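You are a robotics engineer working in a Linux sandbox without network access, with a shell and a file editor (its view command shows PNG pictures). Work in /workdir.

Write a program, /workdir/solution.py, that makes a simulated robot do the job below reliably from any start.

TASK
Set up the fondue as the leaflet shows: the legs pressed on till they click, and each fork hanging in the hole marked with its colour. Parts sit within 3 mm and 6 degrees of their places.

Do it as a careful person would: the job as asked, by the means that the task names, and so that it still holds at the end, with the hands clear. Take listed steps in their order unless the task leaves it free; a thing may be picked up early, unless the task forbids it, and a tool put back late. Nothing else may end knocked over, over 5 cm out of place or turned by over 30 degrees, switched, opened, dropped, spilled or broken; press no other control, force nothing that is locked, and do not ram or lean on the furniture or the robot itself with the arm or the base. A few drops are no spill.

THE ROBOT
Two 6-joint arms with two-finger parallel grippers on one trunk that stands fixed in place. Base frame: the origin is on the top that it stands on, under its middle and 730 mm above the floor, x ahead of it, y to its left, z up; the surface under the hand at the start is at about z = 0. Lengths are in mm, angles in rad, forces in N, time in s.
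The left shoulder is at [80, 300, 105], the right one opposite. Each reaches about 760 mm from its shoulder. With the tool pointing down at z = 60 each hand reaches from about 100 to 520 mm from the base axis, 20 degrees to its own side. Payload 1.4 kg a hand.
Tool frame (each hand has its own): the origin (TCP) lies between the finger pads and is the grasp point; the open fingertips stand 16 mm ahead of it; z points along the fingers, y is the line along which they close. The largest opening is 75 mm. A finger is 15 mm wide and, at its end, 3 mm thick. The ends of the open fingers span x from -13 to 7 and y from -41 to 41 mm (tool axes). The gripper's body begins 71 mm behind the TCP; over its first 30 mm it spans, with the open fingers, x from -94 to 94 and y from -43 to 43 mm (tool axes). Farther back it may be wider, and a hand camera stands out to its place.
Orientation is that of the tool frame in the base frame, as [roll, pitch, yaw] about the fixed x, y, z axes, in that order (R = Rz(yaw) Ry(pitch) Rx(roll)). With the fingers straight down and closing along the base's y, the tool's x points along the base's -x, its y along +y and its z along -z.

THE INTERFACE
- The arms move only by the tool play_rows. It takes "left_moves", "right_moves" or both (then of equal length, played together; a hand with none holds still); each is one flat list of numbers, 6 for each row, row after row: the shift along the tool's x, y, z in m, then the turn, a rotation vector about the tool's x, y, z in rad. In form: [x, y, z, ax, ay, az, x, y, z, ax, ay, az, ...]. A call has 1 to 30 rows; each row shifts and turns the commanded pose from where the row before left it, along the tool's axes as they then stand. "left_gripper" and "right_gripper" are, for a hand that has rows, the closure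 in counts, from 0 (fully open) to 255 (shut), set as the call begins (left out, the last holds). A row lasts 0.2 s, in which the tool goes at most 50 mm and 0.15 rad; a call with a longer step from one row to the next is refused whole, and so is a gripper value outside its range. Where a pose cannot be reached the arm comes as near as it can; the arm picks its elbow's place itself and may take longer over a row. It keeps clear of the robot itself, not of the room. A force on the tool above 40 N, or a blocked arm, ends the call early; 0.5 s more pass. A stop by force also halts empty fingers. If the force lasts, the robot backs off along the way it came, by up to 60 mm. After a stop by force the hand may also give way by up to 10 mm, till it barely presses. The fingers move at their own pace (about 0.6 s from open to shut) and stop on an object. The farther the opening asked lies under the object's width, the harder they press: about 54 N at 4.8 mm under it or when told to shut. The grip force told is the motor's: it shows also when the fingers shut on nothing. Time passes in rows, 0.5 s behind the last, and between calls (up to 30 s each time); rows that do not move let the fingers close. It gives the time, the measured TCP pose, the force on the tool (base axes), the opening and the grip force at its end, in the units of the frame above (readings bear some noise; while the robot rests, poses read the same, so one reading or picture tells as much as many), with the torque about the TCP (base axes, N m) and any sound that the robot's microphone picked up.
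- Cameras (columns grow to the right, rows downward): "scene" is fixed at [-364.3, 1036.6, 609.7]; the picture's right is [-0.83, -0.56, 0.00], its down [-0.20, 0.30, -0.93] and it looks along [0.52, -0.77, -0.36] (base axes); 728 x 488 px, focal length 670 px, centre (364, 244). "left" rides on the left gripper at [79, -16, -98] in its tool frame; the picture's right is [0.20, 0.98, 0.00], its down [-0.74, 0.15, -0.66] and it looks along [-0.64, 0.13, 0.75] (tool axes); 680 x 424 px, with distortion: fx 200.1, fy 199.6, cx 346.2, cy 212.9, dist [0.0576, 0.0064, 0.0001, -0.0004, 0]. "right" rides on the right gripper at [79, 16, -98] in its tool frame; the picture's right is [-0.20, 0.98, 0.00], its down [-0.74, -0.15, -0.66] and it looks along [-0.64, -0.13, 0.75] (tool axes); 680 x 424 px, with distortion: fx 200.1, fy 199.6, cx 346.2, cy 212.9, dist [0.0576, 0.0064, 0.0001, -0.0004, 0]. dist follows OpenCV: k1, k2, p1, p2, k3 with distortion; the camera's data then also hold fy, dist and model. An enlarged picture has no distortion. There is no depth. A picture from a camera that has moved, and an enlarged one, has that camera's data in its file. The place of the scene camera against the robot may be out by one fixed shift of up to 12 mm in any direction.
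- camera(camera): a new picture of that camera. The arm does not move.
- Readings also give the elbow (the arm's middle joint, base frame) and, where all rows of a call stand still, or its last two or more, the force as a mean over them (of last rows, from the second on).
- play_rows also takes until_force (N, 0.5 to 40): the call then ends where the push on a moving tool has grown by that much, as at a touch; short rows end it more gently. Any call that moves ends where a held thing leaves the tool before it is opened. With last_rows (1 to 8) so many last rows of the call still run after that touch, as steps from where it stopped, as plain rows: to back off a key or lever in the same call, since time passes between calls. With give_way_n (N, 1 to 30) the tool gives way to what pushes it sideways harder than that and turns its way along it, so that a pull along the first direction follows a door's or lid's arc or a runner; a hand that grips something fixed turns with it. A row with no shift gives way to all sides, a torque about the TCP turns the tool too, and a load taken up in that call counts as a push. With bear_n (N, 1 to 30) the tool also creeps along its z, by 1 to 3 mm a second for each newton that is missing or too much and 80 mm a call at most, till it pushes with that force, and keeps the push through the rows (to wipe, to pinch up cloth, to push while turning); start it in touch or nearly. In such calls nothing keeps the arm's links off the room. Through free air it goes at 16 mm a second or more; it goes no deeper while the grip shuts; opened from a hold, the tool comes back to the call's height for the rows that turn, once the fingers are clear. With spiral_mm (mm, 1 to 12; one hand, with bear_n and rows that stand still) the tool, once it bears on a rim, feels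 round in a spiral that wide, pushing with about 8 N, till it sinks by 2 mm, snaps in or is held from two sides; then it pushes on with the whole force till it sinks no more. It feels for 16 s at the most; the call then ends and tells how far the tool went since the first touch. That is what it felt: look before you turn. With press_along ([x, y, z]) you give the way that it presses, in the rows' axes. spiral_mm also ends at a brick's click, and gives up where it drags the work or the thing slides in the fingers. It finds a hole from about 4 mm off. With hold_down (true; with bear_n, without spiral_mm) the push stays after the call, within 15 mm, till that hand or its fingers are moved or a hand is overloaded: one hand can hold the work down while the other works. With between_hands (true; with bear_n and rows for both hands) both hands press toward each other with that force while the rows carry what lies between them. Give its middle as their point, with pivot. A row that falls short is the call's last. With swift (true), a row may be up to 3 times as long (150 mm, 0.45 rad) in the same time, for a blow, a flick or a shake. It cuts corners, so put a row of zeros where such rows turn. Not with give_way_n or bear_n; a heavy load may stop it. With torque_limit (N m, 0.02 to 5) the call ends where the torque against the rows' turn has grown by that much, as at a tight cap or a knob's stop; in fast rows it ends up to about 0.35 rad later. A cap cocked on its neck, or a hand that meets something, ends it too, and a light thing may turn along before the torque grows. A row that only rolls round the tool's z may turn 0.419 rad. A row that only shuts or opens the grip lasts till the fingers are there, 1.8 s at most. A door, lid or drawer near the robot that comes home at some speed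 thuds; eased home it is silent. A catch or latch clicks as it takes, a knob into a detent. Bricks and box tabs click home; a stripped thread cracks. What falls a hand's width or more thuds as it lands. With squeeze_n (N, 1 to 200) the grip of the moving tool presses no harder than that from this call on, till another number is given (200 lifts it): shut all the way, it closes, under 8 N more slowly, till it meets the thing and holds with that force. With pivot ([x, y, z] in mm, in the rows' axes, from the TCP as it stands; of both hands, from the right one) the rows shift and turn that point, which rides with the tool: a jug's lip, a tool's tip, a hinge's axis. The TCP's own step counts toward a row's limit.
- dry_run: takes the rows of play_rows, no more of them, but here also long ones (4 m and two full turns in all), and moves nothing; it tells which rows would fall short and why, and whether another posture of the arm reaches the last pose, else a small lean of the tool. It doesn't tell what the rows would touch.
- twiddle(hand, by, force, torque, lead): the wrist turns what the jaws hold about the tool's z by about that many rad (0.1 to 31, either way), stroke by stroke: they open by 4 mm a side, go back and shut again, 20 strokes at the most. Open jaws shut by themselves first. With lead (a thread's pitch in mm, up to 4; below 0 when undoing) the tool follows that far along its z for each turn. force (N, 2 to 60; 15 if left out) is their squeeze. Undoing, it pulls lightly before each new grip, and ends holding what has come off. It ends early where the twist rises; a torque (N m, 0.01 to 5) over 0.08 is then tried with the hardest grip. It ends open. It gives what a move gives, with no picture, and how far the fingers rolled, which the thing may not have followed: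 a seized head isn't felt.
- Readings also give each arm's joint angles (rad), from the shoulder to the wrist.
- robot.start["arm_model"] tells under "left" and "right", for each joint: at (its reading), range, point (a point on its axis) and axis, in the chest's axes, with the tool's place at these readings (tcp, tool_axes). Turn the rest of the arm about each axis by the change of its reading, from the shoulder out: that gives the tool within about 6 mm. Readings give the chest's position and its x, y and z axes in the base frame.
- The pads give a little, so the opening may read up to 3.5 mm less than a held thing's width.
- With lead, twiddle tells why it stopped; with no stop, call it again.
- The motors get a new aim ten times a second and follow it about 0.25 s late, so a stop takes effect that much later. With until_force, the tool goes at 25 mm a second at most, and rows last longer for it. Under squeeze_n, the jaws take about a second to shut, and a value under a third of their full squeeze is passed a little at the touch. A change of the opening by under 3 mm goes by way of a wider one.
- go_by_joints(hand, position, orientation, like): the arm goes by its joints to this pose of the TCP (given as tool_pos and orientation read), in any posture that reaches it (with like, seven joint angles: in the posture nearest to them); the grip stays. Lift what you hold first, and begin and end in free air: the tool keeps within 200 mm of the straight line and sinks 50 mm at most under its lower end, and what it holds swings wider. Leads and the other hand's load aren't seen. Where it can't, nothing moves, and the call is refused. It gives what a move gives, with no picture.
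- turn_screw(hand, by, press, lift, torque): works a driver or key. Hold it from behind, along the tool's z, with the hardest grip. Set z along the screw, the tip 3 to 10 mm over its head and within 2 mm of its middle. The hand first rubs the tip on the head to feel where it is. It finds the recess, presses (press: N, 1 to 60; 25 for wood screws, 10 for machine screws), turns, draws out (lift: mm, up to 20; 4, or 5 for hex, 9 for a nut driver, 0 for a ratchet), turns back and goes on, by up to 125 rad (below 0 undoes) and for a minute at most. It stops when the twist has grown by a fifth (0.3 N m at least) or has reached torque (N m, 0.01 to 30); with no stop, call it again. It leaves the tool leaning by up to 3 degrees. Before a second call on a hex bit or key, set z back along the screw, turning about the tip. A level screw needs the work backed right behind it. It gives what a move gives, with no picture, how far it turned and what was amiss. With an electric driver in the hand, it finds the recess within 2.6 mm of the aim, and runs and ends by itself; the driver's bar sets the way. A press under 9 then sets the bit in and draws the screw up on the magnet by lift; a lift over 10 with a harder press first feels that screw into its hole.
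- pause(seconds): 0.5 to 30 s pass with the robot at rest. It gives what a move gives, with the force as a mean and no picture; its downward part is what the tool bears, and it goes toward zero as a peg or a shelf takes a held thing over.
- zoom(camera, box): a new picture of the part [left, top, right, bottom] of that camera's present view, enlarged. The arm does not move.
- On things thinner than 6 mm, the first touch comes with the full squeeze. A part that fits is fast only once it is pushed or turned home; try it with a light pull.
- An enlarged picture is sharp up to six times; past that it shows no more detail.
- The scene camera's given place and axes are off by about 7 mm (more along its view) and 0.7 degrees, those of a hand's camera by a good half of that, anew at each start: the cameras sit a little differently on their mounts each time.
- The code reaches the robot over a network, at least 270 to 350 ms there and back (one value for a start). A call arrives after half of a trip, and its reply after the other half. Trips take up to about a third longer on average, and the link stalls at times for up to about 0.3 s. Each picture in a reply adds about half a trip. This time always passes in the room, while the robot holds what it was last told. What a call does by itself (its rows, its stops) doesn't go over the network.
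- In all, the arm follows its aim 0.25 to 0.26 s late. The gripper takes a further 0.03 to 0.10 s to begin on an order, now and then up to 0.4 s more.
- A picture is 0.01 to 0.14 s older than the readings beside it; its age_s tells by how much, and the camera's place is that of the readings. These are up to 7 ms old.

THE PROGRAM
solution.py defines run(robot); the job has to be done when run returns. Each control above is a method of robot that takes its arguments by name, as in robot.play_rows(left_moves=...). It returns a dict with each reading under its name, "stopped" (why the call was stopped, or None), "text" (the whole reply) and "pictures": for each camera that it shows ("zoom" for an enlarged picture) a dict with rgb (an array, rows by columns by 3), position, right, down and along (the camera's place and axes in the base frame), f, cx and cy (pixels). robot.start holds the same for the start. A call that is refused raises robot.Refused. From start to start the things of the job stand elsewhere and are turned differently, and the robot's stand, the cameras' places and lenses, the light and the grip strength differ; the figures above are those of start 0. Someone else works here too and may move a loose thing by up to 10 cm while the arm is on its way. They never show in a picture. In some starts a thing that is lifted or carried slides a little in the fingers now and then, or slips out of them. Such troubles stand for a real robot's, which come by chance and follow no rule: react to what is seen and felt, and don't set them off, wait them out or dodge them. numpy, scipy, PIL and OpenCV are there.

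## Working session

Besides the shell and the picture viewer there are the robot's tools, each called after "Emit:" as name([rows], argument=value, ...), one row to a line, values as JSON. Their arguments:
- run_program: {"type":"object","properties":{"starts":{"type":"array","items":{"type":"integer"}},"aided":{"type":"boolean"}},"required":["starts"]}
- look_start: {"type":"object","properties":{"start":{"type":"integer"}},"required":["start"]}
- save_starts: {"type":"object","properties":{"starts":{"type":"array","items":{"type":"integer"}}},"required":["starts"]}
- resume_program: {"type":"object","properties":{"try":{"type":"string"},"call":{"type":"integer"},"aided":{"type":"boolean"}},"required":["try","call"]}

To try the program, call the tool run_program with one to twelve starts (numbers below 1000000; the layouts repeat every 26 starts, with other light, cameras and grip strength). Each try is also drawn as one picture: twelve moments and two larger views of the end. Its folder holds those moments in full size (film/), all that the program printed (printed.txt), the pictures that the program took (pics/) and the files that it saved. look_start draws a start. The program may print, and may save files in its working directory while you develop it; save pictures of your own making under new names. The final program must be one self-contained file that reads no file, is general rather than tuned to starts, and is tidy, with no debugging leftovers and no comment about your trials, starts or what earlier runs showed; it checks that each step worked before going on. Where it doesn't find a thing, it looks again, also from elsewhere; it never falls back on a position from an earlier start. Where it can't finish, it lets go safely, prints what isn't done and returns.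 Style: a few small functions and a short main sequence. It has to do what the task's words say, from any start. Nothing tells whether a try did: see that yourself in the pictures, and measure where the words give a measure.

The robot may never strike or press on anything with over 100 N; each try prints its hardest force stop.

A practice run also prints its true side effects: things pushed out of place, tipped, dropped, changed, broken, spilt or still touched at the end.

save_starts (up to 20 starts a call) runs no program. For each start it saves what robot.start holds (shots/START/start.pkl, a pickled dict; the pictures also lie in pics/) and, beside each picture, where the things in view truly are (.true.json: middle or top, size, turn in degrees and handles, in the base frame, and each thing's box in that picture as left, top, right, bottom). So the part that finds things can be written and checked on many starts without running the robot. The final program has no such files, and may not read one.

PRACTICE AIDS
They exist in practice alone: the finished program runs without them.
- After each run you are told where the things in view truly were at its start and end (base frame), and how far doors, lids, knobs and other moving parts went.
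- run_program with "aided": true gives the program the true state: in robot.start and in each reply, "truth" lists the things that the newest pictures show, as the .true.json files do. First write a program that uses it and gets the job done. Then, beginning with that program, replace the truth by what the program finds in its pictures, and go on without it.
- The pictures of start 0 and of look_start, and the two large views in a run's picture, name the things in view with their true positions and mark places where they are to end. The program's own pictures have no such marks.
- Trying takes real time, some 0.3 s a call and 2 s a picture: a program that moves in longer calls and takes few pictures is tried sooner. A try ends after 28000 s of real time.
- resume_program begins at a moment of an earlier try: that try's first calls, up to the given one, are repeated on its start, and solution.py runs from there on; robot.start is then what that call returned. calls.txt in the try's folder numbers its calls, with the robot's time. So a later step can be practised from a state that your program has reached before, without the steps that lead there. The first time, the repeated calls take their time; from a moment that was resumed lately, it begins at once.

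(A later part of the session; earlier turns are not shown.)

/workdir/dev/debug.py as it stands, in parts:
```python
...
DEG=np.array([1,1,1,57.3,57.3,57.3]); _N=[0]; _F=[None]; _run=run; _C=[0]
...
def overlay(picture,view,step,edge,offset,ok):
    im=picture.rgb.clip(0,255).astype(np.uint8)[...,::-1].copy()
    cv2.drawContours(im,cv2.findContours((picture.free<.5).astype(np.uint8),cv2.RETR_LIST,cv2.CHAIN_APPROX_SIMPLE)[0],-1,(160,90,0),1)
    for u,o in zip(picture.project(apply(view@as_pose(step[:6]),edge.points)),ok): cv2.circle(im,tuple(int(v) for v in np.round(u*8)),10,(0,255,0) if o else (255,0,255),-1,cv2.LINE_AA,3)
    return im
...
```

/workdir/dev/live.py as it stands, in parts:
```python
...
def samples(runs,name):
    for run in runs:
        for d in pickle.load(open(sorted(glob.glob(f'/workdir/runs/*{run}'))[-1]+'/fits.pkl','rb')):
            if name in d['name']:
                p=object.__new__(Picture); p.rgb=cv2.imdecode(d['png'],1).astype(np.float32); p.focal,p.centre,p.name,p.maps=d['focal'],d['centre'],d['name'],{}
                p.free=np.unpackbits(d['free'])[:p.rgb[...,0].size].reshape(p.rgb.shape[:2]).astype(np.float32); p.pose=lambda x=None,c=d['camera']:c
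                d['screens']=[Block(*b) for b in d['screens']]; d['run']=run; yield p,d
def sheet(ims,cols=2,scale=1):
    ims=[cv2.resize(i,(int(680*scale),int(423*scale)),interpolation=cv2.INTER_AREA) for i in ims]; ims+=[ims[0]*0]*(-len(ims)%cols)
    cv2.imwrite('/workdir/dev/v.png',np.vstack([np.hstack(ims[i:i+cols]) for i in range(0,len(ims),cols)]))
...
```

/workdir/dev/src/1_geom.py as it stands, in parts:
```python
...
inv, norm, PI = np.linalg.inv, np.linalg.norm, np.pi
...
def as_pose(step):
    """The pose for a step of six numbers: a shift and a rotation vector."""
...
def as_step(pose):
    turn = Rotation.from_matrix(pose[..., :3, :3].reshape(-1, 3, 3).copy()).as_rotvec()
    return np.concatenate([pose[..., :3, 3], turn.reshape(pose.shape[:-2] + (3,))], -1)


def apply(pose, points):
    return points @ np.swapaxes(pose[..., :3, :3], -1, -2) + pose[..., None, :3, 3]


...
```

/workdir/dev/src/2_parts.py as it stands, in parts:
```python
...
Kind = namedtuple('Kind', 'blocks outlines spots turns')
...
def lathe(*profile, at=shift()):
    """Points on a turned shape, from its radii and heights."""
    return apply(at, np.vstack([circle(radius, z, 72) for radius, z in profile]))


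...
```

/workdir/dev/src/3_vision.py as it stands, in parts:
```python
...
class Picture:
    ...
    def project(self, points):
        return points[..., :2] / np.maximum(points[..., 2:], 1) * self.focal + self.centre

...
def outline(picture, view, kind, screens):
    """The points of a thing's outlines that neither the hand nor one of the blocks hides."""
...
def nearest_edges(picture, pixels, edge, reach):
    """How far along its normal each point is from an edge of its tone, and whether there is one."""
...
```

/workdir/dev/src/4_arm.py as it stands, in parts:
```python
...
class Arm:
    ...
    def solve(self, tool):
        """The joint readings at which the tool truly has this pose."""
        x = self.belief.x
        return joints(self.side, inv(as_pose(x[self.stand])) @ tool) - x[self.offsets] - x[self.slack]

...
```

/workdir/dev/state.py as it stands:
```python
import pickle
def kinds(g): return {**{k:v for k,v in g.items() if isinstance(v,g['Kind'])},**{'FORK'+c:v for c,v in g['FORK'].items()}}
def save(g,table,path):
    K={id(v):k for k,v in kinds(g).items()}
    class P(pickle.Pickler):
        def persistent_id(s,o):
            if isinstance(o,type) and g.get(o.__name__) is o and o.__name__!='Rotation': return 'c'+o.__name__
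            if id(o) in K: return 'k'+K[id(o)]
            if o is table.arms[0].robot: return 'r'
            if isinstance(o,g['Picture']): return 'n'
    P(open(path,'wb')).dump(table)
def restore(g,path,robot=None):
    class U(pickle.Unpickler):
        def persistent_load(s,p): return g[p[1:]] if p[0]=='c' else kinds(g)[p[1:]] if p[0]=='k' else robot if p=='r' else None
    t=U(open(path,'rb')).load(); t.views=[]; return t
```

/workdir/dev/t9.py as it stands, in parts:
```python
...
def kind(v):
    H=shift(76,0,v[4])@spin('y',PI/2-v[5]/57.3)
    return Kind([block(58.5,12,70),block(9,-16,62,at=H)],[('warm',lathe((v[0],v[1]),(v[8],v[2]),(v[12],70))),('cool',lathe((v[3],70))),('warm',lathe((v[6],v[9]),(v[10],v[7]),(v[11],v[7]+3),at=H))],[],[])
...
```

View /workdir/dev/v.png

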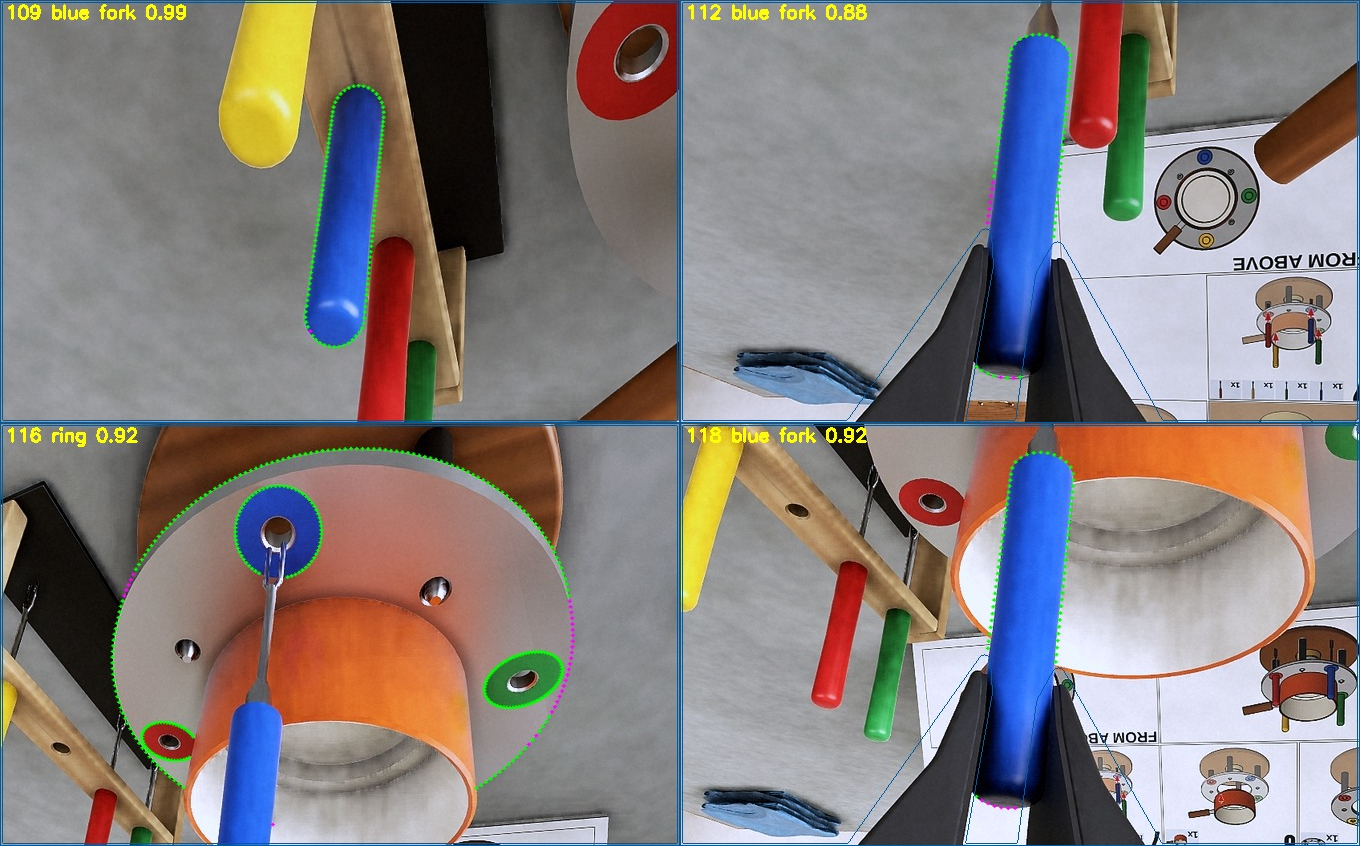

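```bash
cd /workdir/dev; cat > t13.py <<'E'
from live import *
def refine(S,kind,v,sig):
    V=[d['view'].copy() for p,d in S]; v=np.array(v,float); n=len(v)
    for it,reach in enumerate((6,4,4,3,3,3)):
        H=np.eye(n)*1.; g=np.zeros(n); keep=[]; sup=[]; ims=[]
        for i,(p,d) in enumerate(S):
            K=kind(v,d); e=outline(p,V[i],K,d['screens']); px=p.project(apply(V[i]@as_pose(1e-5*np.eye(7,6,-1)),e.points)); off,found=nearest_edges(p,px[0],e,reach)
            Jp=((px[1:]-px[0])*e.normals).sum(-1).T/1e-5
            def supp(K): 
                P=[p.project(apply(V[i],pts)) for _,pts in K.outlines]; P0=[p.project(apply(V[i],pts)) for _,pts in kind(v,d).outlines]; out=[]
                for l,nn,u in zip(e.line,e.normals,px[0]):
                    h=cv2.convexHull(P0[l].astype(np.float32),returnPoints=False).ravel(); h=h[np.argsort(-(P0[l][h]@nn))[:2]]; t=(P0[l][h]-u)@(nn[::-1]*[1,-1]); w=np.clip(t[1]/(t[1]-t[0]+1e-9),0,1); out.append((w*P[l][h[0]]+(1-w)*P[l][h[1]])@nn)
                return np.array(out)
            s0=supp(K); Js=np.array([(supp(kind(v+.01*np.eye(n)[k],d))-s0)/.01 for k in range(n)]).T
            w=(found/(1+(2*off/reach)**2)/1.5)**2; W=np.diag(1/np.square(sig(d))); r0=as_step(inv(V[i])@d['before'])
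            A=Jp.T*w@Jp+W; B=Jp.T*w@Js; a=Jp.T*w@off+W@r0; H+=Js.T*w@Js-B.T@inv(A)@B; g+=Js.T*w@off-B.T@inv(A)@a; keep.append((A,B,a))
            ok=found&(abs(off)<1); sup.append(ok.mean()); ims.append(overlay(p,V[i],np.zeros(6),e,off,ok))
        x=np.linalg.solve(H,g); v=v+x; V=[T@as_pose(inv(A)@(a-B@x)) for T,(A,B,a) in zip(V,keep)]
        print(np.round(v,2).tolist(),'%.2f %.2f'%(np.mean(sup),np.min(sup)))
    for h in (0,1): print('held',h,np.mean([as_step(inv(d['before'])@T)*DEG for T,(p,d) in zip(V,S) if d['held']==h],0))
    return [ims[i] for i in np.argsort(sup)[[0,5]]]
R=['018_start%d'%i for i in (26,28,29)]
def pick(name):
    S=list(samples(R,name)); return [s for s,b in zip(S[1:],S) if s[1]['held']!=b[1]['held']]
sig=lambda d:[2,2,3,.02,.02,.01] if d['held'] else [1,1,.7,.008,.008,.01]
a=refine(pick('fork'),lambda v,d:Kind([],[(d['name'].split()[0],lathe((v[0],v[1]),(v[2],v[3]),(v[4],v[5])))],[],[]),[7,71,7,143,5.5,146],sig)
b=refine(pick('leg'),lambda v,d:Kind([],[('dim',lathe((v[0],v[1]),(v[2],v[3])))],[],[]),[7.5,0,7.5,70],sig)
sheet(a+b)
E
python3 t13.py
```

```text
[6.75, 70.38, 6.62, 143.51, 5.56, 145.01] 0.47 0.21
[6.73, 70.2, 6.58, 143.7, 5.38, 145.05] 0.76 0.52
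[6.72, 70.2, 6.56, 143.77, 5.25, 145.13] 0.79 0.55
[6.73, 70.2, 6.54, 143.84, 5.09, 145.24] 0.80 0.55
[6.74, 70.21, 6.53, 143.9, 5.02, 145.32] 0.80 0.58
[6.74, 70.26, 6.52, 143.95, 4.97, 145.38] 0.81 0.64
held 0 [ 0.2  0.1 -0.   0.  -0.   0. ]
held 1 [-0.7 -0.2  0.8 -0.   0.2 -0. ]
[7.3, -0.53, 7.42, 69.56] 0.64 0.21
[7.29, -0.68, 7.43, 69.41] 0.82 0.57
[7.29, -0.76, 7.43, 69.38] 0.83 0.59
[7.29, -0.76, 7.43, 69.36] 0.83 0.59
[7.29, -0.75, 7.44, 69.35] 0.83 0.59
[7.28, -0.75, 7.44, 69.35] 0.83 0.59
held 0 [-0.2  0.  -0.  -0.  -0.1 -0. ]
held 1 [ 0.1  0.2 -0.  -0.1  0.5 -0. ]
```

View /workdir/dev/v.png

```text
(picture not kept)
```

```bash
cd /workdir; ls; ls dev dev/src runs | head -150; wc -l dev/src/*
```

```text
dev
pics
runs
shots
solution.py
start0
dev:
__pycache__
all3.sh
build.py
c1.py
common.py
d23.pkl
d5.pkl
debug.py
dry.pkl
dry2.pkl
e.py
ed.py
f1.py
fm.py
g1.py
g10.py
g2.py
g3.py
g4.py
g5.py
g6.py
g7.py
g8.py
g9.py
hard.pkl
harvest.py
k1.py
k2.py
kin.py
layouts.txt
live.py
lock0
lock1
lock2
lock3
lock4
lock5
lock6
lock7
lock8
m0.png
m12.png
m18.png
m24.png
m6.png
mont.py
mot.py
rec.py
replay.py
src
state.py
survey.pkl
t0.py
t1.py
t10.py
t11.py
t12.py
t13.py
t2.py
t3.py
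t4.py
t5.py
t6.py
t7.py
t8.py
t9.py
v.png
v1.png
vis0.py

dev/src:
1_geom.py
2_parts.py
3_vision.py
4_arm.py
5_task.py
6_main.py

runs:
002_start1
004_start11
005_start5
006_start25
007_start23
008_start11
009_start11
010_start26
010_start27
010_start28
010_start29
010_start30
010_start31
010_start32
010_start33
010_start34
010_start35
010_start36
010_start37
011_start40
011_start41
011_start49
011_start51
012_start4
013_start4
014_start4
015_start4
016_start11
016_start4
016_start5
017_start11
017_start4
018_start26
018_start27
018_start28
018_start29
018_start31
018_start4
019_start31
020_start31
020_start4
  155 dev/src/1_geom.py
  117 dev/src/2_parts.py
  198 dev/src/3_vision.py
  199 dev/src/4_arm.py
  149 dev/src/5_task.py
  219 dev/src/6_main.py
 1037 total
```

```bash
cd /workdir; cat dev/src/1_*.py dev/src/2_*.py
```

```text
"""Sets up the fondue: cup, tea light, four legs, ring, pot and four forks, in the leaflet's order.

The hand cameras find each part by its colours and then fit its outline. One Kalman filter holds
the places of all parts and the errors of both arms, so every picture also calibrates the arm.
Lengths are in mm, angles in rad; a pose is a 4 x 4 matrix, and most functions take stacks of them.
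"""
from collections import namedtuple

import cv2
import numpy as np
from scipy.linalg import block_diag
from scipy.ndimage import gaussian_filter1d
from scipy.spatial.transform import Rotation

inv, norm, PI = np.linalg.inv, np.linalg.norm, np.pi
RANDOM = np.random.default_rng(0)


class Trouble(Exception):
    """A step did not work."""


# ---------------------------------------------------------------- geometry

def shift(x=0, y=0, z=0):
    offset = np.stack(np.broadcast_arrays(x, y, z), -1)
    pose = np.tile(np.eye(4), offset.shape[:-1] + (1, 1))
    pose[..., :3, 3] = offset
    return pose


def spin(axis, angle):
    i, j = {'x': (1, 2), 'y': (2, 0), 'z': (0, 1)}[axis]
    pose = np.tile(np.eye(4), np.shape(angle) + (1, 1))
    pose[..., i, i] = pose[..., j, j] = np.cos(angle)
    pose[..., j, i], pose[..., i, j] = np.sin(angle), -np.sin(angle)
    return pose


def as_pose(step):
    """The pose for a step of six numbers: a shift and a rotation vector."""
    step = np.array(step, float)
    pose = shift(step[..., 0], step[..., 1], step[..., 2])
    turn = Rotation.from_rotvec(step[..., 3:].reshape(-1, 3)).as_matrix()
    pose[..., :3, :3] = turn.reshape(step.shape[:-1] + (3, 3))
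    return pose


def as_step(pose):
    turn = Rotation.from_matrix(pose[..., :3, :3].reshape(-1, 3, 3).copy()).as_rotvec()
    return np.concatenate([pose[..., :3, 3], turn.reshape(pose.shape[:-2] + (3,))], -1)


def apply(pose, points):
    return points @ np.swapaxes(pose[..., :3, :3], -1, -2) + pose[..., None, :3, 3]


def heading(pose):
    return np.arctan2(pose[..., 1, 0], pose[..., 0, 0])


def circle(radius, z, count=12, start=0.0):
    angle = start + np.arange(count) * 2 * PI / count
    return np.c_[radius * np.cos(angle), radius * np.sin(angle), np.full(count, z)]


class Belief:
    """A Kalman filter. What it is asked or told is a pose, given as a function of its state."""

    def __init__(self):
        self.x, self.cov = np.zeros(0), np.zeros((0, 0))

    def add(self, sigma):
        self.x = np.r_[self.x, np.zeros(len(sigma))]
        self.cov = block_diag(self.cov, np.diag(np.square(sigma)))
        return np.arange(len(self.x) - len(sigma), len(self.x))

    def loosen(self, span, sigma, keep=1.0):
        scale = np.ones(len(self.x))
        scale[span] = keep
        self.x, self.cov = self.x * scale, self.cov * np.outer(scale, scale)
        self.cov[span, span] += np.square(sigma)

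    def predict(self, function):
        """Gives the pose, its slope against the state and its covariance."""
        poses = function(self.x + 1e-5 * np.eye(len(self.x) + 1, len(self.x), -1))
        slope = as_step(inv(poses[0]) @ poses[1:]).T / 1e-5
        return poses[0], slope, slope @ self.cov @ slope.T

    def update(self, slope, before, step, after):
        """Takes in that a predicted pose was found a step off, its covariance going from before to after."""
        gain = self.cov @ slope.T @ inv(before)
        self.x = self.x + gain @ step
        self.cov = self.cov - gain @ (before - after) @ gain.T
        self.cov = (self.cov + self.cov.T) / 2

    def insist(self, function, sigma):
        """Takes in that the pose is the identity, to within sigma."""
        pose, slope, cov = self.predict(function)
        self.update(slope, cov + np.diag(np.square(sigma)), as_step(inv(pose)), 0)

    def redefine(self, span, function):
        """Lets the span stand for the error of this pose from now on."""
        pose, slope, _ = self.predict(function)
        change = np.eye(len(self.x))
        change[span] = slope
        self.x[span], self.cov = 0, change @ self.cov @ change.T
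        return pose


# ---------------------------------------------------------------- the robot's build

SIGN = {'left': -1, 'right': 1}
MOUNT = {'left': as_pose([78.7, -16.3, -98, -.5997, -.4877, 1.3039]),
         'right': as_pose([78.7, 16.3, -98, -.5152, -.6324, 1.6901])}
LINKS = [(shift(20), 'y'), (shift(z=264), 'y'), (shift(-60, 0, 245), 'y'), (shift(z=74), 'x'), (shift(), 'z')]
FLANGE = shift(44, 0, 166.3)
LOW = np.array([-2.58, -1.536, .42, -1.536, -1.536, -2.059])
HIGH = np.array([2.58, 2.059, 3.054, 1.536, 1.536, 2.059])
FRICTION = np.array([.005, .010, .011, .007, .007, .006])    # how far each joint trails its aim
STIFFNESS = np.array([75, 75, 75, 10, 10, 10]) * 1e3         # N mm per rad


def frames(side, q):
    """The poses of the six links and of the tool at these joint angles."""
    out = [shift(60, -300 * SIGN[side], 105) @ spin('z', q[..., 0])]
    for i, (offset, axis) in enumerate(LINKS, 1):
        out.append(out[-1] @ offset @ spin(axis, q[..., i]))
    return out + [out[-1] @ FLANGE]


def joints(side, tool):
    """The joint angles for a pose of the tool; nan where it is too far."""
    x, y, z = np.moveaxis((tool @ inv(FLANGE))[..., :3, 3] - [60, -300 * SIGN[side], 105], -1, 0)
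    yaw = np.arctan2(y, x)
    rest = spin('z', -yaw) @ tool
    pitch = np.arctan2(rest[..., 0, 2], rest[..., 2, 2]) % (2 * PI)
    out, up = np.hypot(x, y) - 20 - 74 * np.sin(pitch), z - 74 * np.cos(pitch)
    upper, fore = 264, np.hypot(60, 245)
    cosine = (out ** 2 + up ** 2 - upper ** 2 - fore ** 2) / (2 * upper * fore)
    bend = np.arccos(np.where(abs(cosine) < 1, cosine, np.nan))
    shoulder = np.arctan2(out, up) - np.arctan2(fore * np.sin(bend), upper + fore * cosine)
    elbow = bend + np.arctan2(60, 245)
    return np.stack([yaw, shoulder, elbow, pitch - shoulder - elbow, np.arcsin(np.clip(-rest[..., 1, 2], -1, 1)),
                     np.arctan2(rest[..., 1, 0], rest[..., 1, 1])], -1)


def finger_edges(opening, side):
    """The outer front edge and the inner back edge of a finger, from the tip on, in the tool's frame."""
    along = np.array([0, 10, 20, 32, 48, 62])
    front = np.c_[np.full(6, 7), side * (opening / 2 + np.array([1.1, 3.4, 4.9, 7.8, 14.6, 20.3])), 16 - along]
    back = np.c_[[-.4, -12.5, -21.7, -31.4, -44.5, -75], side * (opening / 2 + .04 * along - .56), 16 - along]
    return front, back


# ---------------------------------------------------------------- the kit

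Block = namedtuple('Block', 'pose half radius bore')
Kind = namedtuple('Kind', 'blocks outlines spots turns')


def block(radius, foot, top, half=(0, 0), bore=-1e3, at=shift()):
    """An upright cylinder or tube, or with half a box with corners of that radius."""
    return Block(at @ shift(z=(foot + top) / 2), (*half, (top - foot) / 2), radius, bore)


def core(b):
    """The block made solid and a little smaller."""
    return Block(b.pose, np.maximum(np.array(b.half) - 2, 0), b.radius - 2.5, -1e3)


def lathe(*profile, at=shift()):
    """Points on a turned shape, from its radii and heights."""
    return apply(at, np.vstack([circle(radius, z, 72) for radius, z in profile]))


def column(radius, foot, top, count=1):
    return np.vstack([circle(radius, z, count) for z in np.linspace(foot, top, 5)])


COLOURS = ['yellow', 'green', 'blue', 'red']                 # round the ring, from its far side
PINS = [shift(*p) for p in circle(67.2, 0, 4, PI / 4)]
HOLES = dict(zip(COLOURS, (shift(*p) for p in circle(80, 0, 4))))
PEGS = [shift(x, 0, 12) for x in (-69, -23, 23, 69)]
HANDLE = shift(74.5, 0, 55.3) @ spin('y', 1.46)
SHEET = spin('y', .49)
PRINTS = np.array([[0, 210 - u, 297 - v] for u, v in
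                   [(57, 78), (160, 88), (262, 92), (365, 97), (50, 172), (148, 172), (252, 174), (90, 245)]])

# blocks: the room it takes. outlines: convex shapes, each with the tone in which it stands out.
# spots: where it shows a colour (weight above 0) or does not. turns: the headings that look different.
BOARD = Kind([block(100, 0, 16, bore=25)] + [block(4, 16, 28, at=pin) for pin in PINS],
             [('warm', lathe((100, 1), (100, 13), (99, 15), (97, 16)))]
             + [('cool', lathe((3.8, 16), (3.8, 26.4), (2.65, 28), at=pin)) for pin in PINS],
             [('brown', .6, circle(42, 16)), ('brown', .9, circle(88, 16, 24)), ('brown', -1, circle(116, 8, 24))]
             + [('brown', -.2, apply(pin, column(1.5, 17, 27, 3))) for pin in PINS], np.radians(np.arange(-45, 45, 3)))
RING = Kind([block(96, 0, 7, bore=48)],
            [('any', lathe((96, 0), (96, 7)))] + [(c, lathe((13.9, 7), at=HOLES[c])) for c in COLOURS],
            [(c, .4, apply(HOLES[c], circle(9, 7, 6))) for c in COLOURS], np.radians(np.arange(-180, 180, 5)))
CUP = Kind([block(24, 0, 19, bore=20)], [('gilt', lathe((24, 0), (24, 19)))],
           [('gold', 1, circle(15, 14)), ('gold', -1, circle(38, 10))], [0])
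LIGHT = Kind([block(19, 0, 16)], [('pale', lathe((19, 15)))],
             [('white', 1, circle(11, 15)), ('white', -1.5, circle(30, 12))], [0])
LEG = Kind([block(7.5, 0, 70), block(3.6, 70, 81)], [('dim', lathe((7.5, 0), (7.5, 70)))],
           [('black', 1.2, column(0, 15, 62)), ('black', -1.2, column(17, 15, 62, 6))], [0])
PEG_BOARD = Kind([block(0, 0, 20, (95, 22))], [('dim', lathe((7.5, 8), (7.5, 70), at=peg)) for peg in PEGS],
                 [(name, weight / 6, apply(peg, points)) for peg in PEGS for name, weight, points in LEG.spots]
                 + [('tan', .6, np.array([[x, y, 20] for x in (-88, -46, 0, 46, 88) for y in (-12, 12)])),
                    ('tan', -.4, np.array([[x, y, 10] for x in (-112, -46, 46, 112) for y in (-38, 38)]))],
                 np.radians(np.arange(-90, 90, 4)))
POT = Kind([block(57, 14, 70, bore=54), block(47.3, 0, 14), block(9, -16, 65, at=HANDLE)],
           [('warm', lathe((56.3, 16.5), (58.2, 68.8), (58.4, 70))), ('cool', lathe((55.5, 70))),
            ('warm', lathe((8.3, -2), (9.2, 56), (7.6, 60), (4.6, 63), at=HANDLE))],
           [('brown', .8, circle(56, 45)), ('brown', -.4, circle(30, 70, 6)), ('brown', -.6, circle(95, 45)[1:]),
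            ('brown', .6, apply(HANDLE, column(0, 5, 57))),
            ('brown', -.6, apply(HANDLE @ spin('z', PI / 2), column(22, 25, 57, 2)))],
           np.radians(np.arange(-180, 180, 5)))
FORK = {c: Kind([block(7, 71, 147), block(3.5, 0, 71)], [(c, lathe((7, 71), (7, 143), (5.5, 146), (3, 147)))],
                [(c, 1.2, column(0, 80, 140)), (c, -1.2, column(17, 80, 140, 6))], [0]) for c in COLOURS}
HOLDER = Kind([block(0, 0, 86, (98, 15)), block(0, 0, 10, (98, 30))], [], [], [])
REST = Kind([block(0, -14, 0, (6, 51))] + [block(0, -14, 0, (90, 6), at=shift(y=y)) for y in (-45, 45)], [], [], [])
LEAFLET = Kind([block(1, 0, 297, (30, 210), at=SHEET @ shift(30))], [],
               [('tan', 1.2, apply(SHEET, PRINTS)), ('tan', -.6, apply(SHEET, PRINTS + [0, 52, 0])),
                ('tan', -.6, apply(SHEET, PRINTS - [0, 52, 0]))], np.radians(np.arange(-40, 41, 2)))


def gaps(points, blocks):
    """How far each point lies outside each block; the blocks make the last axis."""
    pose, half, radius, bore = (np.array(field, np.float32) for field in zip(*blocks))
    back = inv(pose)
    flat = np.reshape(points, (-1, 3)).astype(np.float32)
    x, y, z = (abs(flat @ back[:, i, :3].T + back[:, i, 3]) - half[:, i] for i in range(3))
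    out = np.sqrt(np.maximum(x, 0) ** 2 + np.maximum(y, 0) ** 2) + np.minimum(np.maximum(x, y), 0)
    out = np.maximum(out - radius, bore - out)
    gap = np.sqrt(np.maximum(out, 0) ** 2 + np.maximum(z, 0) ** 2) + np.minimum(np.maximum(out, z), 0)
    return gap.reshape(np.shape(points)[:-1] + (-1,))


def flat(slide, turn=0.001):
    """The uncertainty of a thing that stands level."""
    return [slide, slide, .1, .001, .001, turn]


class Thing:
    """A part with its uncertain pose, on the table or carried by a hand or by another part."""

    def __init__(self, belief, name, kind, height=0):
        self.belief, self.name, self.kind, self.height = belief, name, kind, height
        self.span = belief.add(np.ones(6))
        self.carrier = self.base = None

    def pose(self, x=None):
        x = self.belief.x if x is None else x
        own = self.base @ as_pose(x[..., self.span])
        return self.carrier.pose(x) @ own if self.carrier else own

    def put(self, pose, sigma, carrier=None):
        self.base, self.carrier = pose, carrier
        self.belief.loosen(self.span, sigma, keep=0)

    def loosen(self, sigma):
        self.belief.loosen(self.span, sigma)

    def hand_to(self, carrier):
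        relative = (lambda x: inv(carrier.pose(x)) @ self.pose(x)) if carrier else self.pose
        self.base, self.carrier = self.belief.redefine(self.span, relative), carrier

    def blocks(self):
        pose = self.pose()
        return [b._replace(pose=pose @ b.pose) for b in self.kind.blocks]
```

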